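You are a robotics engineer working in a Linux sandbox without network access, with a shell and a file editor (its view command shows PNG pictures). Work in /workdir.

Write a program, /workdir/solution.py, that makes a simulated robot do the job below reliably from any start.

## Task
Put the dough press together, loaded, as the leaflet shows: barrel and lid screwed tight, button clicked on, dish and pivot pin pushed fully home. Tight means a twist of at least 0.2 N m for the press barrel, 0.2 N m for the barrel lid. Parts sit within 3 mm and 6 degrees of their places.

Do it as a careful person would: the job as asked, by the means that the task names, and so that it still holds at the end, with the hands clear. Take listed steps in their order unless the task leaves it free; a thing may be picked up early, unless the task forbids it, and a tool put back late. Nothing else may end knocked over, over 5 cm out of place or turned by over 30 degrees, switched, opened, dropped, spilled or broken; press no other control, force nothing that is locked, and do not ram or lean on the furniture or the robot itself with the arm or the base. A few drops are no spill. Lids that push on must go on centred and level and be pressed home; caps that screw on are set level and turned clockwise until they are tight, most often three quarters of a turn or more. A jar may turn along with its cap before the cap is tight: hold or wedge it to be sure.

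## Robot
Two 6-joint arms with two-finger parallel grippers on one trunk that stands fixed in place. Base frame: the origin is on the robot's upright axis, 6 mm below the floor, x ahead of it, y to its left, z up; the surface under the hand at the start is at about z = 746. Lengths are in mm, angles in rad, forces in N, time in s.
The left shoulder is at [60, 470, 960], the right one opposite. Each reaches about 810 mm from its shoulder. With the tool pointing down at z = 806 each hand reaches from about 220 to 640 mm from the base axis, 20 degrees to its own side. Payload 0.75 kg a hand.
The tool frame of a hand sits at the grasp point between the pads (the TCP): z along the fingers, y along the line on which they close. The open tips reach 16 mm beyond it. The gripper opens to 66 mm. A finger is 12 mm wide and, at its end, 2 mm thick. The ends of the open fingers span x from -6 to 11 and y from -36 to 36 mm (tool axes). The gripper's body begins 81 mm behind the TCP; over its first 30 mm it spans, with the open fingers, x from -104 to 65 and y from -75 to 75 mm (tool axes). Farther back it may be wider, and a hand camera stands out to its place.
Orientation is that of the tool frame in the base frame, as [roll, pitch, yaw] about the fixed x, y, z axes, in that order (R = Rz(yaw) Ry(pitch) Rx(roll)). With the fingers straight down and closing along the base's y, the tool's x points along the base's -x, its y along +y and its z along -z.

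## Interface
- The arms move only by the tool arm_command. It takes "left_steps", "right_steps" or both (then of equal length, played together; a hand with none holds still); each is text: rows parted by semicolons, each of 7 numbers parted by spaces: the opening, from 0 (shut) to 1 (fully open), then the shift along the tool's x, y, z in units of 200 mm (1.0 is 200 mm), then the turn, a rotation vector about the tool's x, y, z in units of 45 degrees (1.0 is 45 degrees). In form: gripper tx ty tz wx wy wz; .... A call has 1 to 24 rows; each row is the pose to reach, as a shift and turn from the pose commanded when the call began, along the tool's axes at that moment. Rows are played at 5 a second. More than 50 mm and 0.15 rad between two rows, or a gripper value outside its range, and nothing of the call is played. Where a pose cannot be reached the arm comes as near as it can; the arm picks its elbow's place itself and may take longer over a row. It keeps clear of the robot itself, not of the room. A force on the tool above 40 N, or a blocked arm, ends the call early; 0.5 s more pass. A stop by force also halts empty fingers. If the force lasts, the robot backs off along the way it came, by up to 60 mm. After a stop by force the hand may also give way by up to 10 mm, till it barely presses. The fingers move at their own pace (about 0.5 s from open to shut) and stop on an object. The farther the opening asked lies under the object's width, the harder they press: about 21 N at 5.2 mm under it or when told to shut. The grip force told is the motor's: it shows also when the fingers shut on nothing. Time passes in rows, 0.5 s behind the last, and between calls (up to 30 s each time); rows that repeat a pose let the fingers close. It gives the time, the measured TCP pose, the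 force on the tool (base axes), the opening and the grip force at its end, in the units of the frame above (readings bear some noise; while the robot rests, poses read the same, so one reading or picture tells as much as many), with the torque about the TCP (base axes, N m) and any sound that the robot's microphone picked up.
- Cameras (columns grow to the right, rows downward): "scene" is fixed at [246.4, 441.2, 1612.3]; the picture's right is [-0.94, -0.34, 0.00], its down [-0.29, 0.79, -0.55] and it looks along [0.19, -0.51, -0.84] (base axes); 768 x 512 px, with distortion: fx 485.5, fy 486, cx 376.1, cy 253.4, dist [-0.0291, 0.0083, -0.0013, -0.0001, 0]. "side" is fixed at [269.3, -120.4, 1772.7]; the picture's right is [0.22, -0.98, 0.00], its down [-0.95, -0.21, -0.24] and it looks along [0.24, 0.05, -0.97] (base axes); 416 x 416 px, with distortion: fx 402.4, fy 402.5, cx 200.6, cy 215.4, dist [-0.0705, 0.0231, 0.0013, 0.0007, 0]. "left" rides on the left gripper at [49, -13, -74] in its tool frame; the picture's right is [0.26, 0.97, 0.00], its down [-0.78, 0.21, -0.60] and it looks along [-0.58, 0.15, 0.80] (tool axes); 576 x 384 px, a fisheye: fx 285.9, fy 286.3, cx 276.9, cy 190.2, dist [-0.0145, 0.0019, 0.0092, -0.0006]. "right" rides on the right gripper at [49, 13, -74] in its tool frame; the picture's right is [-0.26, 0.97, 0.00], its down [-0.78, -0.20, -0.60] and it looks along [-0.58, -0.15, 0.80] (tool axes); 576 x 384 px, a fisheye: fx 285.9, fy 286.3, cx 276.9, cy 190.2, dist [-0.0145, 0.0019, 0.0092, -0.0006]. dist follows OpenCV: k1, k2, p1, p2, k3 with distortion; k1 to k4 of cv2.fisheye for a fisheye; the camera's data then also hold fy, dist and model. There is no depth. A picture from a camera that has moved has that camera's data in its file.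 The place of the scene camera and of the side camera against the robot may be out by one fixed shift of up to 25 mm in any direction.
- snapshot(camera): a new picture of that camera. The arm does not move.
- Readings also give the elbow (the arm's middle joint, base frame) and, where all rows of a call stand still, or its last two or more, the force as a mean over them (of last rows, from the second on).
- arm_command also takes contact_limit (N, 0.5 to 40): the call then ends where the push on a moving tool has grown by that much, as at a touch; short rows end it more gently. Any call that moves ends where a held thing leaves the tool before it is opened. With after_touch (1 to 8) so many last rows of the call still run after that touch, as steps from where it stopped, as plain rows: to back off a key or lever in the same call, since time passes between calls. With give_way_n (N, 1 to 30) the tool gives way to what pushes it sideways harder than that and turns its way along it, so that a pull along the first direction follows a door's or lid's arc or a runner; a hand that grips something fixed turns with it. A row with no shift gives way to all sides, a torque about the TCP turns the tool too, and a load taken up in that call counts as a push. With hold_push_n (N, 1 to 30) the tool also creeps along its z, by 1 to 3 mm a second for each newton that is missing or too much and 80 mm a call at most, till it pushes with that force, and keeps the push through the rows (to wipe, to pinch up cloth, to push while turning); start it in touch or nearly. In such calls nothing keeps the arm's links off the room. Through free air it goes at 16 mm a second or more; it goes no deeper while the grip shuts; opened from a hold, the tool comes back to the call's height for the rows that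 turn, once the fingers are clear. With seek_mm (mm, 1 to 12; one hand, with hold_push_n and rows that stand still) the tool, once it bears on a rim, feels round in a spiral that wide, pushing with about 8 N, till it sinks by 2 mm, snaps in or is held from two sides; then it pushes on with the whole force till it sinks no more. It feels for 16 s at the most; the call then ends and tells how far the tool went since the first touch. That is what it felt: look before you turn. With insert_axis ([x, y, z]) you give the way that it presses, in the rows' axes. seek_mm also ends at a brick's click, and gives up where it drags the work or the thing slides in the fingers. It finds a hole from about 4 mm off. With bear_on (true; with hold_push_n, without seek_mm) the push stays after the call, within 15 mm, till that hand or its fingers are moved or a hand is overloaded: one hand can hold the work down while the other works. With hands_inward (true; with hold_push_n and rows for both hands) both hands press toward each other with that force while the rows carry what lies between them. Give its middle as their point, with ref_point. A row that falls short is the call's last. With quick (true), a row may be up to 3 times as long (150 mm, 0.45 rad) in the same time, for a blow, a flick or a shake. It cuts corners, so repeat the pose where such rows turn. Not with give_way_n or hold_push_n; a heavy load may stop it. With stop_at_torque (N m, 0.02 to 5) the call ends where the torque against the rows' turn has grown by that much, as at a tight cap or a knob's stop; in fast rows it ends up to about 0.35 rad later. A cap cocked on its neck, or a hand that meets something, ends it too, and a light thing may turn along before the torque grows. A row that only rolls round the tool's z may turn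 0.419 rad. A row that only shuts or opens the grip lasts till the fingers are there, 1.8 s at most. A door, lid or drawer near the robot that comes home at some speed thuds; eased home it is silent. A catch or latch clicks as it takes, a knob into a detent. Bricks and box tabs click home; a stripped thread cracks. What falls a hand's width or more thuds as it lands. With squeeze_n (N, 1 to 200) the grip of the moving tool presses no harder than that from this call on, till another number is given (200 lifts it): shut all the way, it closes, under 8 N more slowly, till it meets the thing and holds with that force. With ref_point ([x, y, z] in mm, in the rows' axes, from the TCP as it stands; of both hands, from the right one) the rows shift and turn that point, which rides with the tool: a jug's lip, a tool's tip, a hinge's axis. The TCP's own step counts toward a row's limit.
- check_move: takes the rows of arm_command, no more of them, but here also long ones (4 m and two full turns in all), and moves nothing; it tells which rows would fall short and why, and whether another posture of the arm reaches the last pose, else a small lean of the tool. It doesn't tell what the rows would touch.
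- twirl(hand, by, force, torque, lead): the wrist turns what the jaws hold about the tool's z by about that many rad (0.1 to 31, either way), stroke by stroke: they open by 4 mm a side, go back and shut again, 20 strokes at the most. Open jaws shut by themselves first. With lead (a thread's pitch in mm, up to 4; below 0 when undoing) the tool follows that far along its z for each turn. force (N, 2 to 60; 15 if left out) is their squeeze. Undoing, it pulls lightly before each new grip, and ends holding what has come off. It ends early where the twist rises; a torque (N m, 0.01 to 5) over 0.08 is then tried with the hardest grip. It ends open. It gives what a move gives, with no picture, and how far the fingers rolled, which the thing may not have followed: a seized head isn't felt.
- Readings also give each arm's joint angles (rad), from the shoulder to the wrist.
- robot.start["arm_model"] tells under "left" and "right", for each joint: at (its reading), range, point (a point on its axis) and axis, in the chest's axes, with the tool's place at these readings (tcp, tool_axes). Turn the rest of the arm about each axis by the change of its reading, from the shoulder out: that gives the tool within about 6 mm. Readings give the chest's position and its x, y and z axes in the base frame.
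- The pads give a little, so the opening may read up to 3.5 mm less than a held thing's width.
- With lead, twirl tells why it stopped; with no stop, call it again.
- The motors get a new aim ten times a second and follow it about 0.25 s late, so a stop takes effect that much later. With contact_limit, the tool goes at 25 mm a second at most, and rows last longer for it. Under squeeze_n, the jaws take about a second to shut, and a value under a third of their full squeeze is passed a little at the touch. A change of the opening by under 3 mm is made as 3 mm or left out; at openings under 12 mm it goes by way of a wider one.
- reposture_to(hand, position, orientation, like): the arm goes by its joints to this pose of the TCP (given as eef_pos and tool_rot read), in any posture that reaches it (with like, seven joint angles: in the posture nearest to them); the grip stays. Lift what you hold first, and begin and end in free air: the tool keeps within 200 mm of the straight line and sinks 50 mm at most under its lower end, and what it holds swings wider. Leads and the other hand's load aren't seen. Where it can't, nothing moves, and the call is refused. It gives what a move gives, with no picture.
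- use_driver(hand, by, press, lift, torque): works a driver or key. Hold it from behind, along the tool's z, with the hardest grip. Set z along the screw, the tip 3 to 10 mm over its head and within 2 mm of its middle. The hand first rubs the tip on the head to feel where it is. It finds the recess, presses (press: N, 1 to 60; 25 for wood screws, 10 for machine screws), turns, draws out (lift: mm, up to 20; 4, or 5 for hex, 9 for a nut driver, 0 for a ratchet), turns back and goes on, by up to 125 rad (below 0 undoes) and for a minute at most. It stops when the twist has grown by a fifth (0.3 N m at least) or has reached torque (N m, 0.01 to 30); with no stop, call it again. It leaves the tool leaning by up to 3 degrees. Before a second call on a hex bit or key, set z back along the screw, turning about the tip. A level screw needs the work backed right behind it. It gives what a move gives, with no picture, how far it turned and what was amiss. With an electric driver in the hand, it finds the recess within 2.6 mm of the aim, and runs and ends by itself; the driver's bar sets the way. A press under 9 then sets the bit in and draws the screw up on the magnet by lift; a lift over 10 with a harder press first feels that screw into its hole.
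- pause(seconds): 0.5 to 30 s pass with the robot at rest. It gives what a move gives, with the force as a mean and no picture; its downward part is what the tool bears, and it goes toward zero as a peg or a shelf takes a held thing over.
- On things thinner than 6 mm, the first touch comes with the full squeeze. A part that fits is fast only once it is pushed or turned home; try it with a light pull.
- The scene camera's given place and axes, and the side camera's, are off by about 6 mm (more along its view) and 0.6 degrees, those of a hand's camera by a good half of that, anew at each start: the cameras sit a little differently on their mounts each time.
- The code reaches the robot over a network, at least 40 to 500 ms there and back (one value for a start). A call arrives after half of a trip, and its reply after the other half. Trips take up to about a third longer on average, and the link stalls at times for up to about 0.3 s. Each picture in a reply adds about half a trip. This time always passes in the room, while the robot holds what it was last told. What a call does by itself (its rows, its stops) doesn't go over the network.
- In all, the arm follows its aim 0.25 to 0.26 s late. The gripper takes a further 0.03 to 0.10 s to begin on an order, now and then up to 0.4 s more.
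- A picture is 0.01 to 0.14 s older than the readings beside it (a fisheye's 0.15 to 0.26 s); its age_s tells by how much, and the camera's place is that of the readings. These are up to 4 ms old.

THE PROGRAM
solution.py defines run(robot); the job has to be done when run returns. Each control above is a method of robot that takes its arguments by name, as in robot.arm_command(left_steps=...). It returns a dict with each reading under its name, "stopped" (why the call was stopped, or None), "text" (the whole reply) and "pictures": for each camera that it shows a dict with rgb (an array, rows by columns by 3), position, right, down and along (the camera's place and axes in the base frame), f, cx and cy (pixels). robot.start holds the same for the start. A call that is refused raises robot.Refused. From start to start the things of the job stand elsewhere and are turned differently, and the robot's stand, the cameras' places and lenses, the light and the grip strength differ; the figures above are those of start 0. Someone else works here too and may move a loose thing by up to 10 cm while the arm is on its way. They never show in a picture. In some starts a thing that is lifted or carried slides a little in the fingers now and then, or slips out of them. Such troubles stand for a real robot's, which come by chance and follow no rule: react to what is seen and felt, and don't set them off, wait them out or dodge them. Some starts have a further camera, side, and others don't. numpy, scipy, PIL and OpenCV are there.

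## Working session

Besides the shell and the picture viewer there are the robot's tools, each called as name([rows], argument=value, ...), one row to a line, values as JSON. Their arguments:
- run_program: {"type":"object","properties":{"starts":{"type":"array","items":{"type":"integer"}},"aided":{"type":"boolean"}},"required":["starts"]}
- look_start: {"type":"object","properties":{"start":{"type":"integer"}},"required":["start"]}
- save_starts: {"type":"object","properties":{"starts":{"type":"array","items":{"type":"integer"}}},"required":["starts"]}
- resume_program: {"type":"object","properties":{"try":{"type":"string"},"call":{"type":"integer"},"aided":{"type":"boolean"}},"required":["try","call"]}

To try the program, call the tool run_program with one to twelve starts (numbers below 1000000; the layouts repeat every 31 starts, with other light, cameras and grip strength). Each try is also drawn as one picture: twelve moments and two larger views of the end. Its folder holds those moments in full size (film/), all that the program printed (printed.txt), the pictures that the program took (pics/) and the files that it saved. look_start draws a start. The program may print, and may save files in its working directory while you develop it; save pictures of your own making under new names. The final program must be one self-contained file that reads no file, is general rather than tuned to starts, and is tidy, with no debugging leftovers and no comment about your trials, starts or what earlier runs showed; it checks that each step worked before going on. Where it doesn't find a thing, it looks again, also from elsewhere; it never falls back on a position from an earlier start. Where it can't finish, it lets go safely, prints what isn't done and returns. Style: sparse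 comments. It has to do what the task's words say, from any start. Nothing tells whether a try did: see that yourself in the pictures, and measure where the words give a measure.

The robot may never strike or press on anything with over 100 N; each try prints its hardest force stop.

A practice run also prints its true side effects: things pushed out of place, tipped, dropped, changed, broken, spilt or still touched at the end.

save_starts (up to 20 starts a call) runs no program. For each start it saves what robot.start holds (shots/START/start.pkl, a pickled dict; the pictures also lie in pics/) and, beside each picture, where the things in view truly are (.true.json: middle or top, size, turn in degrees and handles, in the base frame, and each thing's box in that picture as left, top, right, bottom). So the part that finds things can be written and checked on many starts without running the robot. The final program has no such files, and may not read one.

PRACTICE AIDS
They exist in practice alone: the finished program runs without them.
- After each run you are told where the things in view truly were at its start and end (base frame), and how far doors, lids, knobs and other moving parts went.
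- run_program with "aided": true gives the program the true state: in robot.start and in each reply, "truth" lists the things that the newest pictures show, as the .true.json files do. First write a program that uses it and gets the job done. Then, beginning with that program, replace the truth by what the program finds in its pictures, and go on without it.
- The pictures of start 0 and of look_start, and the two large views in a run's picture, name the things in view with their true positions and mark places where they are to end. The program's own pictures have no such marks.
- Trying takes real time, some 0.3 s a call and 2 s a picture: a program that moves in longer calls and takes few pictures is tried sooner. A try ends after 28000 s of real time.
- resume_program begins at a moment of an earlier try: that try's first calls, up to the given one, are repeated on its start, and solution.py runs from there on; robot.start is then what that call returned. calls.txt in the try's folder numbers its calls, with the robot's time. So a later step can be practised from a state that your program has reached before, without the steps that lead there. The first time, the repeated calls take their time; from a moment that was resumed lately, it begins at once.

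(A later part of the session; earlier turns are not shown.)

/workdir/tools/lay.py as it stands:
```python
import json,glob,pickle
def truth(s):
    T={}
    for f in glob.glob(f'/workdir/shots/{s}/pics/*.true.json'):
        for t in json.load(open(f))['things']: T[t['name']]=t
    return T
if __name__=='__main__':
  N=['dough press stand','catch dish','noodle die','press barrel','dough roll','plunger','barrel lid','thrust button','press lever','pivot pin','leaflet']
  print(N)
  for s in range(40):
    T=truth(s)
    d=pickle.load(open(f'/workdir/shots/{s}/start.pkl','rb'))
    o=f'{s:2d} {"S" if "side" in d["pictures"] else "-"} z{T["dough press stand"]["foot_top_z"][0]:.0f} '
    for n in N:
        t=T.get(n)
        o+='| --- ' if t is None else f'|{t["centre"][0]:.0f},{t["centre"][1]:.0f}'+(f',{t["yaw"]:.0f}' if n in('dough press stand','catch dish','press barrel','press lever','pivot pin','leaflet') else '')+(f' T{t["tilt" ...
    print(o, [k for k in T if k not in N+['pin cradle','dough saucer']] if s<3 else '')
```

```bash
cd /workdir; cat src/a_math.py src/b_solids.py
```

```text
"""Assemble the dough press: dish, die, barrel, dough, plunger, lid, button, lever, pin.

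Lengths are in mm. Poses are 4 x 4 matrices in the base frame. The stand serves as the
calibration target for the arms, and every part is measured in the hand before it is fitted.
"""
import itertools

import cv2
import numpy as np
from numpy.linalg import inv, norm
from scipy.optimize import least_squares
from scipy.spatial import ConvexHull
from scipy.spatial.transform import Rotation

rad, deg = np.radians, np.degrees
UP = np.array([0., 0., 1.])
TWIST_UNITS = np.array([1, 1, 1, .01, .01, .01])


class Trouble(Exception):
    """A step did not work out."""


def shift(x=0., y=0., z=0.):
    T = np.eye(4)
    T[:3, 3] = x, y, z
    return T


def turn(axis, angle):
    T = np.eye(4)
    i, j = (axis + 1) % 3, (axis + 2) % 3
    T[i, i] = T[j, j] = np.cos(angle)
    T[j, i] = np.sin(angle)
    T[i, j] = -T[j, i]
    return T


def rx(angle):
    return turn(0, angle)


def ry(angle):
    return turn(1, angle)


def rz(angle):
    return turn(2, angle)


def frame(R, p):
    T = np.eye(4)
    T[:3, :3] = R[:3, :3]
    T[:3, 3] = p
    return T


def twist(v):
    """The pose for a shift v[:3] and a rotation vector v[3:]."""
    return frame(cv2.Rodrigues(np.array(v[3:6], float))[0], v[:3])


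def untwist(T):
    return np.r_[T[:3, 3], Rotation.from_matrix(T[:3, :3]).as_rotvec()]


def place(T, points):
    return np.asarray(points, float) @ T[:3, :3].T + T[:3, 3]


def unit(v):
    return v / (norm(v, axis=-1, keepdims=True) + 1e-12)


def wrap(angle, period=2 * np.pi):
    return (angle + period / 2) % period - period / 2


def heading(T, axis=0):
    return np.arctan2(T[1, axis], T[0, axis])


def between(A, B, t):
    spin = untwist(B @ inv(A))[3:]
    return frame(twist(np.r_[0, 0, 0, spin * t]) @ A, A[:3, 3] * (1 - t) + B[:3, 3] * t)


def lean(a, b):
    return np.arccos(np.clip(unit(a) @ unit(b), -1, 1))


def swing(a, b):
    """The shortest rotation that takes direction a to direction b."""
    return twist(np.r_[0, 0, 0, unit(np.cross(a, b)) * lean(a, b)])
# ---------------------------------------------------------------- solids
# edges(eye, step) gives points on visible edges, with tangents and outward directions.
# hit(eye, rays, shrink) gives the ray parameter of the first hit; gap(points) a distance.

class Box:
    def __init__(self, tint, x, y, z, bevel=0., trim=0.):
        self.tint, self.bevel, self.trim = tint, bevel, trim
        self.ends = np.array([sorted(x), sorted(y), sorted(z)], float).T

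    def edges(self, eye, step):
        out = []
        for a, i, j in itertools.product(range(3), (0, 1), (0, 1)):
            u, v = (a + 1) % 3, (a + 2) % 3
            away, along = np.zeros(3), np.eye(3)[a]
            away[u], away[v] = 2 * i - 1, 2 * j - 1
            corner = self.ends[0] + along * self.trim
            corner[u], corner[v] = self.ends[i, u], self.ends[j, v]
            facing = ((eye - corner) * away > 0).sum()
            length = self.ends[1, a] - self.ends[0, a] - 2 * self.trim
            if facing == 0 or length <= 0:
                continue
            if self.bevel:
                graze = unit(np.cross(along, eye - corner))
                graze = unit(away) if facing == 2 else graze * np.sign(graze @ away)
                corner = corner + self.bevel * (graze - away)
            n = max(1, int(length / step))
            points = corner + np.outer((np.arange(n) + .5) / n * length, along)
            out.append((points, np.tile(along, (n, 1)), np.tile(away, (n, 1))))
        return out

    def hit(self, eye, rays, shrink):
        a, b = (self.ends[0] + shrink - eye) / rays, (self.ends[1] - shrink - eye) / rays
        near, far = np.minimum(a, b).max(1), np.maximum(a, b).min(1)
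        return np.where((near < far) & (near > 0), near, np.inf)

    def gap(self, points):
        d = np.maximum(self.ends[0] - points, points - self.ends[1])
        return norm(np.maximum(d, 0), axis=-1) + np.minimum(d.max(-1), 0)


class Tube:
    def __init__(self, tint, radius, z, bore=0., at=np.eye(4), bevel=0.):
        self.tint, self.radius, self.z, self.bore, self.bevel = tint, radius, z, bore, bevel
        self.at, self.back = at, inv(at)

    def edges(self, eye, step):
        eye, out = place(self.back, eye), []
        for radius, side in ((self.radius, 1), (self.bore, -1))[:1 + (self.bore > 0)]:
            n = max(12, int(2 * np.pi * radius / step))
            a = np.arange(n) * 2 * np.pi / n
            radial, along = np.c_[np.cos(a), np.sin(a), 0 * a], np.c_[-np.sin(a), np.cos(a), 0 * a]
            for z, up in zip(self.z, (-1, 1)):
                points, away = radial * radius + UP * z, radial * side + UP * up
                wall, face = ((eye - points) * radial).sum(1) * side > 0, (eye[2] - z) * up > 0
                if self.bevel and side > 0:
                    graze = unit(np.cross(along, eye - points))
                    graze *= np.sign((graze * away).sum(1))[:, None]
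                    points = points + self.bevel * (np.where((wall & face)[:, None], unit(away), graze) - away)
                out.append((points[wall | face], along[wall | face], away[wall | face]))
        reach, n = norm(eye[:2]), int((self.z[1] - self.z[0] - 2 * self.bevel) / step)
        if reach > 1.05 * self.radius and n > 0:
            heights = np.linspace(self.z[0] + self.bevel, self.z[1] - self.bevel, 2 * n + 1)[1::2]
            for side in (-1, 1):
                a = np.arctan2(eye[1], eye[0]) + side * np.arccos(self.radius / reach)
                radial = np.tile([np.cos(a), np.sin(a), 0], (n, 1))
                out.append((radial * self.radius + np.outer(heights, UP), np.tile(UP, (n, 1)), radial))
        R = self.at[:3, :3].T
        return [(place(self.at, points), along @ R, away @ R) for points, along, away in out]

    def hit(self, eye, rays, shrink):
        eye, rays = place(self.back, eye), rays @ self.at[:3, :3]
        square = rays[:, 0] ** 2 + rays[:, 1] ** 2 + 1e-12
        middle = -(rays[:, :2] @ eye[:2]) / square

        def span(radius):
            half = np.sqrt(np.maximum(middle ** 2 - (eye[:2] @ eye[:2] - radius ** 2) / square, 0))
            return middle - half, middle + half

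        a, b = (self.z[0] + shrink - eye[2]) / rays[:, 2], (self.z[1] - shrink - eye[2]) / rays[:, 2]
        near, far = span(self.radius - shrink)
        near, far = np.maximum(np.minimum(a, b), near), np.minimum(np.maximum(a, b), far)
        if self.bore:
            a, b = span(self.bore + shrink)
            near = np.where((near > a) & (near < b), b, near)
        return np.where((near < far) & (near > 0), near, np.inf)

    def gap(self, points):
        p = place(self.back, points)
        a = np.hypot(p[..., 0], p[..., 1]) - self.radius
        b = np.maximum(self.z[0] - p[..., 2], p[..., 2] - self.z[1])
        return np.hypot(np.maximum(a, 0), np.maximum(b, 0)) + np.minimum(np.maximum(a, b), 0)


class Ball:
    def __init__(self, tint, radius, middle):
        self.tint, self.radius, self.middle = tint, radius, np.array(middle, float)

    def edges(self, eye, step):
        view, ratio = unit(eye - self.middle), self.radius / norm(eye - self.middle)
        first, n = unit(np.cross(view, [.1, .9, .2])), max(12, int(2 * np.pi * self.radius / step))
        a = np.arange(n) * 2 * np.pi / n
        radial = np.outer(np.cos(a), first) + np.outer(np.sin(a), np.cross(view, first))
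        away = radial * np.sqrt(1 - ratio ** 2) + view * ratio
        return [(self.middle + away * self.radius, np.cross(view, radial), away)]

    def hit(self, eye, rays, shrink):
        eye, square = eye - self.middle, (rays ** 2).sum(1)
        middle = -(rays @ eye) / square
        half = middle ** 2 - (eye @ eye - (self.radius - shrink) ** 2) / square
        return np.where((half > 0) & (middle > 0), middle - np.sqrt(np.maximum(half, 0)), np.inf)

    def gap(self, points):
        return norm(points - self.middle, axis=-1) - self.radius


class Holes:
    """Round dark marks on the plane z = 0 of a frame."""
    tint = 'hole'

    def __init__(self, radius, at, middles=((0, 0, 0),)):
        self.radius, self.at, self.middles = radius, at, np.array(middles, float)

    def edges(self, eye, step):
        if unit(place(inv(self.at), eye))[2] < .2:
            return []
        n = max(4, int(12 * self.radius / step))
        a = np.tile(np.arange(n) * 2 * np.pi / n, len(self.middles))
        radial, along = np.c_[np.cos(a), np.sin(a), 0 * a], np.c_[-np.sin(a), np.cos(a), 0 * a]
        points, R = np.repeat(self.middles, n, 0) + radial * self.radius, self.at[:3, :3].T
        return [(place(self.at, points), along @ R, radial @ R)]

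    def hit(self, eye, rays, shrink):
        return np.full(len(rays), np.inf)

    def gap(self, points):
        return np.full(points.shape[:-1], np.inf)


class Hull:
    """A convex solid that only hides or obstructs."""
    tint = 'none'

    def __init__(self, corners):
        self.planes = np.unique(ConvexHull(corners).equations.round(4), axis=0)

    def edges(self, eye, step):
        return []

    def hit(self, eye, rays, shrink):
        slope = rays @ self.planes[:, :3].T
        t = -(self.planes[:, :3] @ eye + self.planes[:, 3] + shrink) / slope
        near, far = np.where(slope < 0, t, 0).max(1), np.where(slope > 0, t, np.inf).min(1)
        return np.where(near < far, near, np.inf)

    def gap(self, points):
        return (points @ self.planes[:, :3].T + self.planes[:, 3]).max(-1)


class Wire:
    """A lone straight edge."""

    def __init__(self, tint, start, end, away):
        self.tint, self.start, self.end, self.away = tint, np.array(start, float), np.array(end, float), away

    def edges(self, eye, step):
        n = max(4, int(norm(self.end - self.start) / step))
        points = np.linspace(self.start, self.end, n)
        return [(points, np.tile(unit(self.end - self.start), (n, 1)), np.tile(self.away, (n, 1)))]

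    hit, gap = Holes.hit, Holes.gap


def hits(shape, eye, rays, shrink=0.):
    with np.errstate(all='ignore'):
        return np.array([solid.hit(eye, rays, shrink) for solid in shape])
```

```bash
cd /workdir; cat src/d_track.py; cat tools/L.py tools/build.py
```

```text
# ---------------------------------------------------------------- fitting shapes to pictures

def tint_of(name, colours):
    """How much the colours look like the tint; about 1 for a clear case."""
    r, g, b = colours[..., 0], colours[..., 1], colours[..., 2]
    total = r + g + b + 24
    red = 4 * (r - g - .7 * abs(g - b)) / total
    if name == 'red':
        return red
    if name == 'steel':
        return -red
    if name == 'gold':
        return 4 * (g - b) / total - .3 * np.maximum(red, 0) - 4 * np.maximum(g - r, 0) / total
    if name == 'green':
        return (6 * g - 4 * r - 2 * b) / total
    if name == 'white':
        return 1.5 * np.log(total) - 2 * abs(r - b) / total
    if name == 'black':
        return -np.log(total) - 3 * abs(r - b) / total
    return -np.log(total)


class Picture:
    def __init__(self, data):
        self.data, self.size = data, np.array(data['rgb'].shape[1::-1])
        self.image = cv2.GaussianBlur(data['rgb'].astype(np.float32), (0, 0), .6)
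        u, _, v = np.linalg.svd(np.c_[data['right'], data['down'], data['along']])
        self.pose = frame(u @ v, data['position'])
        self.focal = data['f']

    def project(self, points):
        """Pixels of points given in the camera's frame."""
        x, y, z, k = points[..., 0], points[..., 1], points[..., 2], self.data.get('dist', [0] * 5)
        if self.data.get('model') == 'fisheye':
            r = np.hypot(x, y) + 1e-9
            angle = np.minimum(np.arctan2(r, z), 1.6)
            s = angle ** 2
            scale = angle * (1 + s * (k[0] + s * (k[1] + s * (k[2] + s * k[3])))) / r
            a, b = x * scale, y * scale
        else:
            x, y = x / np.maximum(z, 1), y / np.maximum(z, 1)
            s = np.minimum(x * x + y * y, 2)
            scale = 1 + s * (k[0] + s * (k[1] + s * k[4]))
            a = x * scale + 2 * k[2] * x * y + k[3] * (s + 2 * x * x)
            b = y * scale + 2 * k[3] * x * y + k[2] * (s + 2 * y * y)
        return np.stack([self.focal * a + self.data['cx'], self.data.get('fy', self.focal) * b + self.data['cy']], -1)

    def inside(self, pixels, margin=4):
        within = ((pixels > margin) & (pixels < self.size - 1 - margin)).all(-1)
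        if self.data.get('model') == 'fisheye':
            within &= norm(pixels - [self.data['cx'], self.data['cy']], axis=-1) < 1.03 * self.focal - margin
        return within

    def colours(self, pixels):
        pixels = pixels.astype(np.float32)
        return cv2.remap(self.image, pixels[..., 0], pixels[..., 1], cv2.INTER_CUBIC, borderMode=cv2.BORDER_REPLICATE)


def hidden(points, blockers, margin=-.8):
    """Which points lie behind a blocker; all in the camera's frame."""
    covered, reach = np.zeros(len(points), bool), norm(points, axis=1)
    for shape, pose in blockers:
        covered |= hits(shape, inv(pose)[:3, 3], points @ pose[:3, :3], margin).min(0) < 1 - 3 / reach
    return covered


class Outline:
    """The visible edge points of a shape at a pose in the camera's frame."""

    def __init__(self, picture, shape, pose, blockers=(), step=3.1):
        eye = inv(pose)[:3, 3]
        found = [(*edge, np.full(len(edge[0]), i)) for i, solid in enumerate(shape) for edge in solid.edges(eye, step)]
        points, along, away, owner = (np.concatenate(column) for column in zip(*found))
        rays = points - eye
        reach = norm(rays, axis=1)
        outward = unit(np.cross(rays, along))
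        outward *= np.where((outward * away).sum(1) < 0, -1, 1)[:, None]
        tints = np.array([solid.tint for solid in shape] + ['none'])
        aside = outward * reach[:, None] * .004
        outer, inner = hits(shape, eye, rays + aside), hits(shape, eye, rays - aside)
        beyond = tints[np.where(np.isfinite(outer.min(0)), outer.argmin(0), -1)]
        alike = beyond == tints[owner]
        seam = alike & (outer.argmin(0) != inner.argmin(0))
        seam &= np.maximum(abs(outer.min(0) - 1), abs(inner.min(0) - 1)) * reach < 4
        pixels = picture.project(place(pose, points))
        tangent = picture.project(place(pose, points + along)) - pixels
        normal = unit(tangent[:, ::-1] * [1, -1])
        normal *= np.sign(((picture.project(place(pose, points + outward)) - pixels) * normal).sum(1))[:, None]
        keep = ~seam & (hits(shape, eye, rays, .35).min(0) > 1 - 1.2 / reach)
        keep &= norm(tangent, axis=1) > .12 * picture.focal / reach
        whole = keep.sum()
        keep &= picture.inside(pixels) & ~hidden(place(pose, points), blockers)
        self.share, self.keep = keep.sum() / max(whole, 1), keep
        self.points, self.pixels, self.normal = points[keep], pixels[keep], normal[keep]
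        self.kind, self.owner = np.where(alike, 'crease', tints[owner])[keep], owner[keep]

    def evidence(self, picture, reach):
        """Offsets along each normal, with the contrast and the edge's plausibility there."""
        offsets = np.arange(-reach - 2, reach + 2.1, .5)
        line = self.pixels[:, None] + self.normal[:, None] * offsets[None, :, None]
        tangent = (self.normal[:, ::-1] * [1, -1])[:, None] * np.where(self.kind == 'hole', .4, 1)[:, None, None]
        profile = sum(picture.colours(line + tangent * k) for k in (-1, 0, 1)) / 3
        contrast = norm(profile[:, 5:-3] - profile[:, 3:-5], axis=2)
        weight = contrast / (contrast + 8)
        for kind in set(self.kind):
            rows = self.kind == kind
            if kind in ('crease', 'grey'):
                weight[rows] *= .5
            else:
                tint = tint_of(kind, profile[rows])
                weight[rows] *= np.clip((tint[:, :-8] - tint[:, 8:]) / .4, 0, 1)
        return offsets[4:-4], contrast, weight

    def candidates(self, picture, reach):
        offsets, contrast, weight = self.evidence(picture, reach)
        a, b, c = contrast[:, :-2], contrast[:, 1:-1], contrast[:, 2:]
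        where = offsets[1:-1] + .25 * (a - c) / np.minimum(a - 2 * b + c, -1e-6)
        weight = np.where((b > a) & (b >= c) & (b > 2.5), weight[:, 1:-1], 0)
        best = np.argsort(-weight, axis=1)[:, :3]
        return np.take_along_axis(where, best, 1), np.take_along_axis(weight, best, 1)


FINE = ((6, 2.5), (4, 1.2), (3, .8))
WIDE = ((22, 11), (12, 5)) + FINE


class Fit:
    """Moves a shape till its edges lie on the picture's.

    spread is the uncertainty of the first pose in the shape's own axes (mm, degrees).
    info weighs a twist of the result; score is the share of edge points that found their edge.
    """

    def __init__(self, picture, shape, pose, spread, blockers=(), stages=FINE, step=3.1, start=None):
        prior = np.diag(1 / (np.array(spread, float) * [1, 1, 1, 1.75, 1.75, 1.75]) ** 2)
        self.pose, self.score, self.count, self.info = pose if start is None else start, 0., 0, prior * 0
        for reach, width in stages:
            self.outline = line = Outline(picture, shape, self.pose, blockers, step)
            if len(line.points) < 10:
                self.score = 0.
                return
            where, weight = line.candidates(picture, reach)
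            rows = np.arange(len(where))

            def offset(T):
                return ((picture.project(place(T, line.points)) - line.pixels) * line.normal).sum(1)

            slope = np.array([offset(self.pose @ twist(d * TWIST_UNITS * .01)) * 100 for d in np.eye(6)]).T
            for _ in range(5):
                miss = where - offset(self.pose)[:, None]
                trust = weight / (1 + (miss / width) ** 2) ** 2
                self.miss, self.trust = miss[rows, trust.argmax(1)], trust.max(1)
                self.info = slope.T @ (slope * self.trust[:, None]) / width ** 2
                drift = untwist(inv(pose) @ self.pose) / TWIST_UNITS
                pull = slope.T @ (self.trust * self.miss) / width ** 2 - prior @ drift
                self.pose = self.pose @ twist(np.linalg.solve(self.info + prior, pull) * TWIST_UNITS)
        good = (abs(self.miss) < 1.2) & (self.trust > .08)
        worth = np.where(line.kind == 'crease', .3, 1)
        self.count, self.score = good.sum(), good @ worth / worth.sum()
import os; os.environ['OMP_NUM_THREADS']=os.environ['OPENBLAS_NUM_THREADS']='1'
import sys,pickle,glob,json,time; sys.path[:0]=['/workdir/tools']
import build as _b
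open('/tmp/_lib.py','w').write(_b.build()); exec(compile(open('/tmp/_lib.py').read(),'/tmp/_lib.py','exec'),globals())
from mont import mont
from lay import truth
np.set_printoptions(precision=2,suppress=True,linewidth=170)
def snaps(run): return [l for l in pickle.load(open(glob.glob(f'/workdir/runs/{run}*')[0]+'/log.pkl','rb')) if l[0]=='snap']
def rpose(r,h): return frame(Rotation.from_euler('xyz',r[h+'_tool_rot']).as_matrix(),r[h+'_eef_pos'])
def draw(pic,fits,sc=3,box=None,size=None,flip=True):
    fits=fits if isinstance(fits,list) else [fits]
    U=np.concatenate([(f.outline if hasattr(f,'outline') else f).pixels for f in fits]+[np.zeros((0,2))])
    if box is None: box=(*np.maximum(U.min(0)-10,0),*np.minimum(U.max(0)+10,pic.size)) if len(U) else (0,0,*pic.size)
    if size: sc=size/max(box[2]-box[0],box[3]-box[1])
    im=cv2.resize((255*(pic.data['rgb'][:,:,::-1]/255.)**.7).astype(np.uint8),None,fx=sc,fy=sc,interpolation=cv2.INTER_CUBIC)
    for f in fits:
        o=f.outline if hasattr(f,'outline') else f
        for j,(u,kd) in enumerate(zip(o.pixels,o.kind)):
            good=hasattr(f,'miss') and len(f.miss)==len(o.pixels) and abs(f.miss[j])<1.2 and f.trust[j]>.08
            cv2.circle(im,tuple(int(v) for v in (u+.5)*sc*16-8),16,((0,255,0) if kd!='crease' else (255,255,0)) if good else (255,0,255),-1,cv2.LINE_AA,4)
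    b=(np.array(box)*sc).astype(int); im=im[b[1]:b[3],b[0]:b[2]]
    return (im[::-1,::-1] if flip else im).copy()
def bundle(make,par,views,free,rounds=6,R=3,sig=.8,spread=(10,10,10,5,5,5),step=3.1,quiet=False):
    """views: dict(p=Picture,T=pose in cam,T0=prior,b=blockers,kw=extra args of make,g=group id sharing a pose correction)"""
    Pr=np.diag(1/(np.array(spread,float)*[1,1,1,1.75,1.75,1.75])**2); m=len(free)
    for v in views: v.setdefault('T0',v['T'])
    for it in range(rounds):
        H=np.eye(m)*.5; g=np.zeros(m); G={}; tot=[]
        for i,v in enumerate(views):
            kw=v.get('kw',{}); p,T=v['p'],v['T']; sh=make(par,**kw); S=Outline(p,sh,T,v.get('b',()),step)
            if len(S.points)<5: continue
            pos,w=S.candidates(p,R); eye=inv(T)[:3,3]
            f=lambda T,P:((p.project(place(T,P))-S.pixels)*S.normal).sum(1)
            A=np.array([(f(T@twist(d*TWIST_UNITS*1e-3),S.points)-f(T@twist(-d*TWIST_UNITS*1e-3),S.points))/2e-3 for d in np.eye(6)]).T; B=[]
            for k in free:
                P2=np.concatenate([e[0] for s in make({**par,k:par[k]+1e-4},**kw) for e in s.edges(eye,step)])
                B.append(f(T,P2[S.keep])/1e-4 if len(P2)==len(S.keep) else np.zeros(len(A)))
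            B=np.array(B).T; B[np.abs(B)>60]=0
            q=w/(1+(pos/sig)**2)**2; r=pos[np.arange(len(q)),q.argmax(1)]; q=q.max(1); tot.append(((abs(r)<1.2)&(q>.08)).mean()); q=q/sig**2
            e=G.setdefault(v.get('g',i),dict(aa=Pr.copy(),ab=0,ar=-Pr@(untwist(inv(v['T0'])@T)/TWIST_UNITS),v=[]))
            e['aa']+=A.T@(A*q[:,None]); e['ab']+=A.T@(B*q[:,None]); e['ar']+=A.T@(q*r); e['v'].append(v)
            H+=B.T@(B*q[:,None]); g+=B.T@(q*r)
        for e in G.values(): e['i']=inv(e['aa']); H-=e['ab'].T@e['i']@e['ab']; g-=e['ab'].T@e['i']@e['ar']
        d=np.linalg.solve(H,g)
        for k,x in zip(free,d): par[k]+=x
        for e in G.values():
            for v in e['v']: v['T']=v['T']@twist(e['i']@(e['ar']-e['ab']@d)*TWIST_UNITS)
    if not quiet: print('inl %.2f'%np.mean(tot),' '.join(f'{k}={par[k]:.2f}({s:.2f})' for k,s in zip(free,np.sqrt(np.diag(inv(H))))))
import sys,glob,re
def build(final=False,tail=None,upto=None):
    out=[]
    for f in sorted(glob.glob('/workdir/src/*.py')):
        if upto and f.split('/')[-1][0]>upto: continue
        if final and f.split('/')[-1].startswith('y_'): continue
        s=open(f).read().rstrip('\n')
        if final: s='\n'.join(l for l in s.split('\n') if not l.endswith('#D'))
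        out.append(s)
    if tail: out.append(open(tail).read())
    return '\n\n\n'.join(out).rstrip('\n')+'\n'
if __name__=='__main__':
    a=sys.argv[1:]; src=build('final' in a,next((x for x in a if x.endswith('.py')),None)); compile(src,'solution.py','exec')
    open('/workdir/solution.py','w').write(src); print(len(src.split('\n')),'lines')
```

```bash
cd /workdir; cat dev/x.py; cat tools/fit_finger.py; cat dev/fit_err.py
```

```text
import numpy as np, pickle, json, time
from scipy.spatial.transform import Rotation as Rot
np.set_printoptions(precision=2,suppress=True,linewidth=170)
rad=np.radians; deg=np.degrees
def rx(a): c,s=np.cos(a),np.sin(a); return np.array([[1,0,0],[0,c,-s],[0,s,c]])
def ry(a): c,s=np.cos(a),np.sin(a); return np.array([[c,0,s],[0,1,0],[-s,0,c]])
def rz(a): c,s=np.cos(a),np.sin(a); return np.array([[c,-s,0],[s,c,0],[0,0,1]])
def mk(R=None,p=(0,0,0)):
    T=np.eye(4)
    if R is not None: T[:3,:3]=R
    T[:3,3]=p; return T
def tr(x=0,y=0,z=0): return mk(None,(x,y,z))
inv=np.linalg.inv
def rv(R): return Rot.from_matrix(R[:3,:3]).as_rotvec()
def ex(v): return Rot.from_rotvec(v).as_matrix()
def pose(r,h): return mk(Rot.from_euler('xyz',r[h+'_tool_rot']).as_matrix(),r[h+'_eef_pos'])
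DOWN=np.diag([-1.,1,-1])
RT=np.array([[0,0,1.],[0,1,0],[-1,0,0]])
LO=np.array([-3.054,-1.815,0.25,-3.054,-1.83,-3.054]); HI=np.array([3.054,1.221,3.106,3.054,2.199,3.054])
SG={'left':-1,'right':1}
def qin(h,q7): s=SG[h]; return np.array([s*q7[0],q7[1],q7[3],s*q7[4],q7[5],s*q7[6]])
def qout(h,q): s=SG[h]; return [s*q[0],q[1],0.0,q[2],s*q[3],q[4],s*q[5]]
def sh(h): return np.array([60,-470.*SG[h],960])
def frames(h,q):
    A=mk(rz(q[0]),sh(h)); B=A@mk(ry(q[1])); C=B@mk(ry(q[2]-np.pi/2),(59.55,0,300)); D=C@mk(rx(q[3]),(300,0,0)); E=D@mk(ry(q[4])); F=E@mk(rx(q[5]))
    return A,B,C,D,E,F,F@mk(RT,(199.7,0,0))
def fk(h,q): return frames(h,q)[-1]
def iks(h,T):
    w=T[:3,3]-199.7*T[:3,2]-sh(h); a=np.arctan2(w[1],w[0]); r=np.hypot(w[0],w[1]); d=np.linalg.norm(w); L=np.hypot(59.55,300); o=np.arctan2(59.55,300)
    c=(d*d-L*L-300**2)/(2*L*300)
    if abs(c)>1: return []
    b=np.arccos(c); q2=np.arctan2(r,w[2])-np.arctan2(300*np.sin(b),L+300*c)-o; q3=b+o
    M=(rz(a)@ry(q2+q3-np.pi/2)).T@T[:3,:3]@RT.T
    out=[]
    for s in(1,-1):
        q5=s*np.arccos(np.clip(M[0,0],-1,1)); q4=np.arctan2(s*M[1,0],-s*M[2,0]); q6=np.arctan2(s*M[0,1],s*M[0,2])
        q=np.array([a,q2,q3,q4,q5,q6])
        if (q>=LO).all() and (q<=HI).all(): out.append(q)
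    return out
def ik(h,T,ref=None):
    s=iks(h,T)
    if not s: return None
    return min(s,key=lambda q:abs(q[3]) if ref is None else np.abs(q-ref).sum())
def tool(p,az,tilt,roll=0):
    return mk(rz(rad(az))@ry(-rad(tilt))@DOWN@rz(rad(roll)),p)
def azto(h,p): d=np.array(p)[:2]-sh(h)[:2]; return deg(np.arctan2(d[1],d[0]))
class X:
    def __init__(s,robot):
        s.robot=robot; s.r=robot.start; s.cmd={h:pose(s.r,h) for h in SG}; s.g={h:1. for h in SG}; s.log=[]; s.truth={}
        s.upd(robot.start)
    def upd(s,r):
        for t in r.get('truth',[]): s.truth[t['name']]=t
    def q(s,h): return qin(h,s.r[h+'_joint angles'])
    def T(s,h): return pose(s.r,h)
    def rows(s,h,Ts,g=None,**kw):
        if g is not None: s.g[h]=g
        out=None
        for k in range(0,len(Ts),24):
            I=inv(s.cmd[h]); rows=[]
            for T in Ts[k:k+24]:
                D=I@T; rows.append(' '.join('%.5f'%v for v in [s.g[h],*(D[:3,3]/200),*(rv(D)/(np.pi/4))]))
            s.r=s.robot.arm_command(**{h+'_steps':';'.join(rows)},**kw); s.cmd[h]=T
            s.log.append(('move',h,T,{a:b for a,b in s.r.items() if a!='pictures'}))
            if s.r['stopped']:
                print('STOP',s.r['stopped']); s.cmd[h]=s.T(h); break
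        return s.r
    def line(s,h,T,g=None,step=40,astep=0.13,hold=0,**kw):
        A=s.cmd[h]; w=rv(T[:3,:3]@A[:3,:3].T); p=T[:3,3]-A[:3,3]
        n=int(max(np.linalg.norm(p)/step,np.linalg.norm(w)/astep))+1
        return s.rows(h,[mk(ex(w*(i+1)/n)@A[:3,:3],A[:3,3]+p*(i+1)/n) for i in range(n)]+[T]*hold,g,**kw)
    def joint(s,h,T,g=None,hold=0):
        q0=ik(h,s.cmd[h],s.q(h)); 
        if q0 is None: q0=s.q(h)
        q1=ik(h,T)
        if q1 is None: print('no ik',T[:3,3]); return None
        for n in range(1,200):
            Ts=[fk(h,q0+(q1-q0)*i/n) for i in range(n+1)]
            if all(np.linalg.norm(a[:3,3]-b[:3,3])<45 and np.linalg.norm(rv(inv(a)@b))<0.14 for a,b in zip(Ts,Ts[1:])): break
        return s.rows(h,Ts[1:]+[T]*hold,g)
    def snap(s,c,tag=''):
        r=s.robot.snapshot(camera=c); s.upd(r)
        s.log.append(('snap',c,tag,r,{a:b for a,b in s.r.items() if a!='pictures'}))
        return r['pictures'][c]
    def show(s,h,t=''):
        M=s.T(h); C=s.cmd[h]
        print(t,h,'t',s.r['t'],'pos',M[:3,3],'err',M[:3,3]-C[:3,3],'rot',deg(rv(M[:3,:3]@C[:3,:3].T)),'F',s.r[h+'_contact_force'],'M',s.r[h+'_moment'],'w',s.r[h+'_gripper_width'],s.r[h+'_finger_force'])
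    def save(s): pickle.dump(s.log,open('log.pkl','wb'))
CAM={}
for h,sg in(('left',1),('right',-1)):
    r=np.array([.26*sg,.97,0]);a=np.array([-.58,.15*sg,.80]);a/=np.linalg.norm(a);r-=a*(r@a);r/=np.linalg.norm(r)
    CAM[h]=mk(np.c_[r,np.cross(a,r),a],(49,-13*sg,-74))
def lookat(h,target,az,tilt,dist,off=18,roll=0):
    R=tool((0,0,0),az,tilt,roll)[:3,:3]
    d=R@CAM[h][:3,:3]@np.array([0,-np.sin(rad(off)),np.cos(rad(off))])
    return mk(R,np.array(target)-d*dist-R@CAM[h][:3,3])
from L import *
def make(a,w):
    g=type('P',(),a); out=[]
    W=[((g.xa,g.y0,16),(g.xc,g.y1,-50),(-1,0,0),.03,.97),((g.xa,g.y0,16),(g.xb,g.y0,16),(0,0,1),.2,.8),
       ((g.xh,g.yh,-28),(g.xi,g.y1,g.zi),(-1,0,0),0,.9),((g.xi,g.y1,g.zi),(g.xj,g.y2,-52),(-1,0,0),.15,.9),((4,g.y2,g.zb),(16,g.y2,g.zb),(0,0,1),0,1),
       ((g.xe,g.ye,13),(g.xf,g.yf,-25),(1,1,0),0,1)]
    for s in(-1,1):
        for p0,p1,o,t0,t1 in W:
            p0,p1=[(np.array(v)+[0,w/2,0])*[1,s,1] for v in(p0,p1)]; out.append(Wire('dark',p0+(p1-p0)*t0,p0+(p1-p0)*t1,np.array(o)*[1,s,1]))
    return out
par=dict(xa=-1.2,xb=8.2,xc=-25.5,y0=0.,y1=7.,y2=7.3,yh=5.,xh=7.8,xi=9.7,zi=-43,xj=18,zb=-56.2,xe=9.2,ye=4.8,xf=16.5,yf=21)
V=[]
for s in range(40):
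    d=pickle.load(open(f'/workdir/shots/{s}/start.pkl','rb'))
    for h in('left','right'): p=Picture(d['pictures'][h]); V.append(dict(p=p,T=inv(p.pose)@rpose(d,h),kw=dict(w=d[h+'_gripper_width']),g=(s,h)))
for l in [l for l in snaps('007') if l[2]=='finger'][:3]:
    p=Picture(l[3]['pictures']['right']); V.append(dict(p=p,T=V[33]['T'],kw=dict(w=l[4]['right_gripper_width']),g=(16,'right')))
for v in V:
    v['T0']=v['T']; v['T']=Fit(v['p'],make(par,65.9),v['T'],(3,3,3,1,1,1),stages=((45,30),(30,15))+WIDE,step=2).pose if v['kw']['w']>60 else V[33]['T']
for v in V[80:]: v['T']=V[33]['T']
for R,sig in((8,3),(4,1.5),(3,.8)): bundle(make,par,V,list(par),5,R,sig,(2.5,2.1,3,.35,.35,.35),step=2)
for h in(0,1):
    E=np.array([untwist(inv(v['T'])@v['T0']) for v in V[h:80:2]]); print(E.mean(0)[:3],deg(E.mean(0)[3:]),E.std(0)[:3],deg(E.std(0)[3:]))
F=[Fit(v['p'],make(par,**v['kw']),v['T'],(3,3,3,1,1,1),step=2) for v in V]; print(np.round([f.score for f in F],2)); print(np.sqrt(np.diag(inv(F[0].info))))
from edge0 import *
from scipy.optimize import least_squares
par,V=pickle.load(open('stand0.pkl','rb')); L=snaps('005_start9')[2:]; S=mk(rz(rad(172)),(381,22,748))
for h in SG:
    D=[(qin(h,l[4][h+'_joint angles']),pose(l[4],h),campose(l[3]['pictures'][h]),S@inv(T)) for i,(l,(T,sc)) in enumerate(zip(L,V)) if l[1]==h and i not in(9,10,11,23,24,25)]
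    for q,P,C,Ct in D:
        Pt=Ct@inv(C)@P; E=inv(P)@Pt
        print(h,q,'tool',E[:3,3].round(1),deg(rv(E)).round(1),'world',(Pt-P)[:3,3].round(1),deg(rv(Pt[:3,:3]@P[:3,:3].T)).round(1))
    def grav(q):
        F=frames(h,q); m=[(F[1]@[30,0,150,1],.8),(F[2]@[150,0,0,1],.9),(F[3]@[0,0,0,1],.3),(F[5]@[80,0,0,1],.8)]
        ax=[F[0][:3,2],F[1][:3,1],F[2][:3,1],F[3][:3,0],F[4][:3,1],F[5][:3,0]]; first=[0,0,1,3,3,3]
        return np.array([sum(np.cross(c[:3]-F[j][:3,3],[0,0,-9.8e-3*w])@ax[j] for c,w in m[first[j]:]) for j in range(6)])
    for name,use in (('off',[1,0,0,0]),('off+tool',[1,1,0,0]),('off+tool+grav',[1,1,1,0]),('all',[1,1,1,1])):
        def f(v,full=True):
            r=[]
            for q,P,C,Ct in D:
                dq=v[:6]*.01+use[2]*v[12:18]*.01*grav(q)
                M=tw(v[18:24]*[1,1,1,.01,.01,.01]*np.r_[[1]*3,[use[3]]*3])@fk(h,q+dq)@inv(fk(h,q))@P@tw(use[1]*v[6:12]*[1,1,1,.01,.01,.01])@inv(P)@C
                E=inv(M)@Ct; r+=[*E[:3,3],*deg(rv(E))*3]
            return np.r_[r,v[:18]*.05,v[18:21]*(.05 if use[3] else 1),v[21:]*.2] if full else np.array(r).reshape(-1,6)
        s=least_squares(f,np.zeros(24)); r=f(s.x,False)
        print(name,'rms mm',r[:,:3].std(0),'deg',r[:,3:].std(0)/3,'\n   off',deg(s.x[:6]*.01),'tool',s.x[6:9],deg(s.x[9:12]*.01),'g',deg(s.x[12:18]*.01),'base',s.x[18:21],deg(s.x[21:]*.01))
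```

View /workdir/start0/pics/000_scene.png

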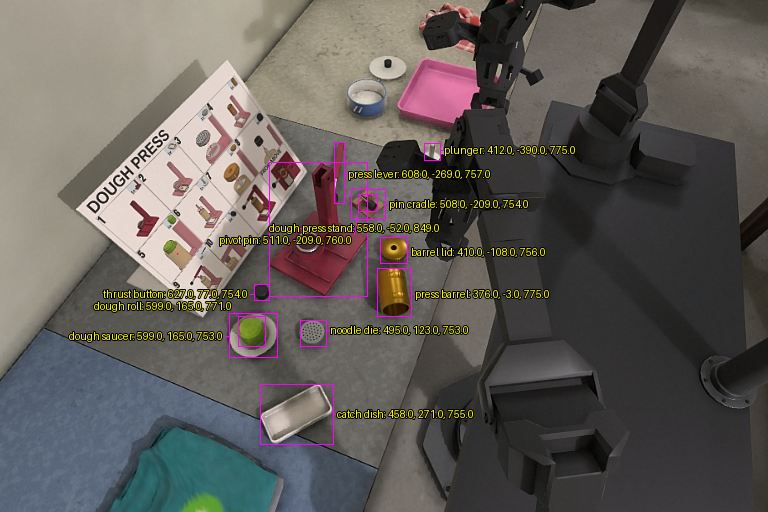

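```bash
cd /workdir; cat tools/lay.py tools/mont.py; python3 tools/lay.py | head -40; ls v | head -80; cat solution.py | head -60; ls runs/007_start16 runs/007_start16/pics | head -60
```

```text
import json,glob,pickle
def truth(s):
    T={}
    for f in glob.glob(f'/workdir/shots/{s}/pics/*.true.json'):
        for t in json.load(open(f))['things']: T[t['name']]=t
    return T
if __name__=='__main__':
  N=['dough press stand','catch dish','noodle die','press barrel','dough roll','plunger','barrel lid','thrust button','press lever','pivot pin','leaflet']
  print(N)
  for s in range(40):
    T=truth(s)
    d=pickle.load(open(f'/workdir/shots/{s}/start.pkl','rb'))
    o=f'{s:2d} {"S" if "side" in d["pictures"] else "-"} z{T["dough press stand"]["foot_top_z"][0]:.0f} '
    for n in N:
        t=T.get(n)
        o+='| --- ' if t is None else f'|{t["centre"][0]:.0f},{t["centre"][1]:.0f}'+(f',{t["yaw"]:.0f}' if n in('dough press stand','catch dish','press barrel','press lever','pivot pin','leaflet') else '')+(f' T{t["tilt"]}' if t['tilt'] not in (0,2) and n not in ('press barrel','pivot pin') or (n in ('press barrel','pivot pin') and t['tilt']!=90) else '')
    print(o, [k for k in T if k not in N+['pin cradle','dough saucer']] if s<3 else '')
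import sys,cv2,numpy as np
def mont(files,cols,out,scale=1.0,labels=None):
    ims=[cv2.imread(f) if isinstance(f,str) else f for f in files]
    h=max(i.shape[0] for i in ims);w=max(i.shape[1] for i in ims)
    rows=(len(ims)+cols-1)//cols
    M=np.zeros((rows*h,cols*w,3),np.uint8)
    for k,i in enumerate(ims):
        i=i.copy()
        if labels: cv2.putText(i,str(labels[k]),(4,16),0,0.55,(0,255,255),1,cv2.LINE_AA)
        M[k//cols*h:k//cols*h+i.shape[0],k%cols*w:k%cols*w+i.shape[1]]=i
    if scale!=1: M=cv2.resize(M,None,fx=scale,fy=scale,interpolation=cv2.INTER_CUBIC if scale>1 else cv2.INTER_AREA)
    cv2.imwrite(out,M)
if __name__=='__main__':
    mont(sys.argv[4:],int(sys.argv[2]),sys.argv[1],float(sys.argv[3]),[f.split('/')[-1][:-4] for f in sys.argv[4:]])
['dough press stand', 'catch dish', 'noodle die', 'press barrel', 'dough roll', 'plunger', 'barrel lid', 'thrust button', 'press lever', 'pivot pin', 'leaflet']
 0 S z746 |558,-52,-101|458,271,-40|495,123|376,-3,116|599,165|412,-390|410,-108|627,77|608,-269,-75|511,-209,-115| ---  []
 1 S z734 |454,145,-36|336,417,70|281,46|238,292,-14|475,403|328,-47|265,-144|606,-121|507,-109,-78|433,-94,-84|726,107,-83 ['blue tiffin tin']
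 2 S z747 |506,50,-79|509,222,-85|361,18|668,106,60|627,330|425,-95|357,-194|361,188|646,-95,-97|559,-219,-120| ---  ['pink tray']
 3 S z748 |478,78,-113|317,337,-101|448,322|576,358,70|470,469|329,77|411,-94|340,-27|635,-22,-84|533,-102,-75|785,196,-93 
 4 S z732 |474,119,-156|423,331,158|318,210|648,35,-93|557,281|332,-106|464,-76|377,-46|610,-126,-89|327,-196,-101| ---  
 5 S z744 |428,53,84|521,240,94|342,374|378,245,-93|462,365|297,159|273,-168|275,43|552,-161,-99|456,-167,-126| ---  
 6 S z741 |546,27,-85|291,255,170|402,37|270,64,158|423,233|291,-33|398,-176|289,-144|516,-252,-76|314,-253,-89| ---  
 7 S z737 |534,44,-85|593,223,78|433,396|385,115,-130|538,339|392,-204|376,-79|667,115|665,-58,-100|499,-113,-122| ---  
 8 S z746 |545,44,153|327,312,1|421,277|358,126,34|529,256|340,-2|379,-239|421,-116|535,-233,-93|465,-274,-97| ---  
 9 S z748 |381,22,172|409,331,-169|599,169|633,43,106|591,318|356,188|328,-188|439,185|595,-128,-120|478,-204,-111| ---  
10 S z748 |464,6,-93|316,68,-69|386,222|507,166,-61|584,285|325,-126|473,-182|587,164|581,-217,-72|359,-238,-62|762,77,-94 
11 S z736 |460,-56,-92|303,89,145|313,-71|576,101,127|455,232|453,95|605,-357|271,-285|602,-183,-96|423,-282,-123|762,47,-94 
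12 S z734 |387,135,-178|261,389,-77|262,137|306,280,-174|449,292|236,20|418,-13|205,-91|513,-140,-88|394,-117,-112|675,182,-102 
13 S z749 |548,-45,-103|423,121,-5|336,7|691,-68,-144|603,216|367,-90|383,-186|490,-175|677,-274,-92|539,-270,-129| ---  
14 S z745 |434,-93,58|362,294,49|370,180|524,100,98|495,236|280,-125|320,-282|260,4|606,-167,-70|460,-293,-112| ---  
15 S z742 |544,120,-8|336,244,-160|570,264|493,-48,129|472,273|237,67|377,30|360,132|609,-124,-79|488,-262,-117| ---  
16 S z732 |477,100,9|296,314,12|389,244|612,277,-125|420,355|274,-68|236,-186|237,75|497,-147,-113|362,-203,-113|678,-50,-93 
17 S z747 |591,105,-132|312,370,-176|289,-6|519,-72,-2|457,304|311,154|400,-49|423,-217|607,-207,-107|342,-185,-117| ---  
18 S z733 |454,86,-28|341,364,-172|292,135|648,46,-118|489,282|342,-188|527,-91|427,-205|653,-119,-89|395,-94,-92| ---  
19 S z733 |549,51,59|263,68,-26|372,99|370,282,20|520,236|379,-19|244,-229|393,-170|540,-178,-130|336,-261,-98| ---  
20 S z738 |594,38,-8|444,308,-124|442,161|391,55,100|623,197|445,-86|365,-206|472,32|580,-150,-116|478,-191,-126| ---  
21 S z732 |529,160,-88|426,422,-81|373,253|334,102,-12|561,342|350,-124|473,-16|616,-184|541,-44,-95|443,-136,-101| ---  
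22 S z738 |486,87,91|377,326,-98|270,254|307,105,-83|505,271|362,-61|264,-122|377,201|519,-200,-109|375,-186,-129| ---  
23 S z749 |533,63,-59|279,242,94|354,159|259,102,5|415,304|351,-43|465,-297|457,-215|569,-174,-99|371,-188,-92| ---  
24 S z733 |387,71,-128|283,323,-102|284,227|566,194,-17|424,269|498,-149|573,-26|458,-277|593,-211,-76|401,-135,-85| ---  
25 S z743 |519,12,-4|365,284,-130|475,156|327,64,82|540,264|348,-295|360,-166|286,150|558,-208,-77|445,-247,-123| ---  
26 S z748 |512,53,156|355,345,25|329,93|286,229,15|479,257|320,-271|273,-185|310,-18|561,-183,-109|443,-124,-126| ---  
27 S z742 |410,-26,1|326,221,113|613,-63|592,121,-87|485,190|266,82|462,-383|258,-101|580,-207,-78|389,-176,-85| ---  
28 S z742 |315,261,-13|292,403,76|568,102|559,343,-134|459,458|288,103|327,-107|510,-84|435,52,-58|326,-24,-90| ---  
29 S z738 |272,86,-115|282,280,4|531,47|461,222,87|399,336|434,-12|315,-93|410,-81|527,-173,-85|368,-197,-130| ---  
30 S z745 |556,106,-158|372,16,47|304,224|353,355,-123|559,272|334,-227|393,-124|480,-207|630,-173,-107|513,-132,-110| ---  
31 S z746 |558,-52,-101|458,271,-40|495,123|376,-3,116|599,165|412,-390|410,-109|627,77|608,-270,-75|510,-209,-115| ---  
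32 S z734 |454,145,-36|336,417,70|281,46|238,292,-14|475,403|328,-47|265,-144|606,-121|507,-109,-78|433,-94,-84| ---  
33 S z747 |506,50,-79|509,222,-85|361,18|668,106,60|627,330|425,-95|357,-194|361,188|646,-95,-97|559,-219,-120| ---  
34 S z748 |478,78,-113|317,337,-101|448,323|576,359,70|470,469|329,77|411,-94|340,-27|635,-22,-84|533,-101,-75| ---  
35 S z732 |474,119,-156|423,331,158|318,210|648,35,-93|557,281|332,-106|464,-76|377,-46|610,-126,-89|327,-196,-101| ---  
36 S z744 |428,53,84|521,240,94|342,374|378,245,-93|462,365|297,159|273,-168|275,43|552,-161,-99|456,-167,-126| ---  
37 S z741 |546,27,-85|291,255,170|402,37|270,64,158|423,233|291,-33|398,-176|289,-144|516,-252,-76|314,-253,-89| ---  
38 S z737 |534,44,-85|593,223,78|433,396|385,115,-130|538,340|392,-204|376,-79|667,115|665,-58,-100|499,-112,-122| ---  
m.png
m2.png
import sys; sys.path.insert(0,'/workdir/dev')
from x import *
def run(robot):
    x=X(robot); tt=x.truth
    park={h:tool((300,-SG[h]*380,1080),0,0) for h in SG}
    for h in SG: x.joint(h,park[h])
    h='right'
    x.joint(h,tool((520,-250,1000),0,25))
    for p in ((590,-190,860),(590,-130,850),(590,-60,850),(590,-10,850),(590,40,860)):
        T=tool(p,5,25)
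        x.joint(h,T); x.show(h); x.snap(h,'leaf')
    x.joint(h,tool((560,-120,900),0,25));x.joint(h,tool((480,-250,1000),0,25))
    # hand shape
    x.joint('left',park['left'])
    for roll in (0,90,180-20,-90):
        x.joint('right',tool((330,-130,1020),0,0,0)@mk(rz(rad(roll-60))))
        if roll==0: 
            T=lookat('left',(330,-130,1075),-60,55,260,off=8); x.joint('left',T)
        x.snap('left','hand'); x.snap('scene','hand')
    x.joint('left',park['left'])
    x.joint('right',tool((400,-330,900),0,60))
    for g in (1,.75,.5,.25,0):
        x.line(h,x.cmd[h],g=g,hold=4); x.snap(h,'finger')
    x.line(h,x.cmd[h],g=1)
    for T in (tool((400,-200,870),40,0),tool((500,-120,900),40,40),tool((330,-330,900),40,10)):
        x.joint(h,T,hold=2); q=ik(h,T); x.log.append(('id',q))
        amp=np.array([.012,.016,.016,.03,.03,.03])*np.array([1,1,-1,1,1,1])
        for k in (1,2,3,2,1,0,-1,-2,-3,-2,-1,0,1,1,1,1.2,1.4,1.6,1.8,2):
            x.rows(h,[fk(h,q+amp*k)])
    x.save()
runs/007_start16:
calls.txt
film
film.png
log.pkl
pics
printed.txt
solution.py

runs/007_start16/pics:
000_left.json
000_left.png
000_right.json
000_right.png
000_scene.json
000_scene.png
000_side.json
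000_side.png
006_right.json
006_right.png
008_right.json
008_right.png
010_right.json
010_right.png
012_right.json
012_right.png
013_right.json
013_right.png
021_left.json
021_left.png
022_scene.json
022_scene.png
024_left.json
024_left.png
025_scene.json
025_scene.png
027_left.json
027_left.png
028_scene.json
028_scene.png
032_left.json
032_left.png
033_scene.json
033_scene.png
038_right.json
038_right.png
040_right.json
040_right.png
043_right.json
043_right.png
045_right.json
045_right.png
048_right.json
048_right.png
```

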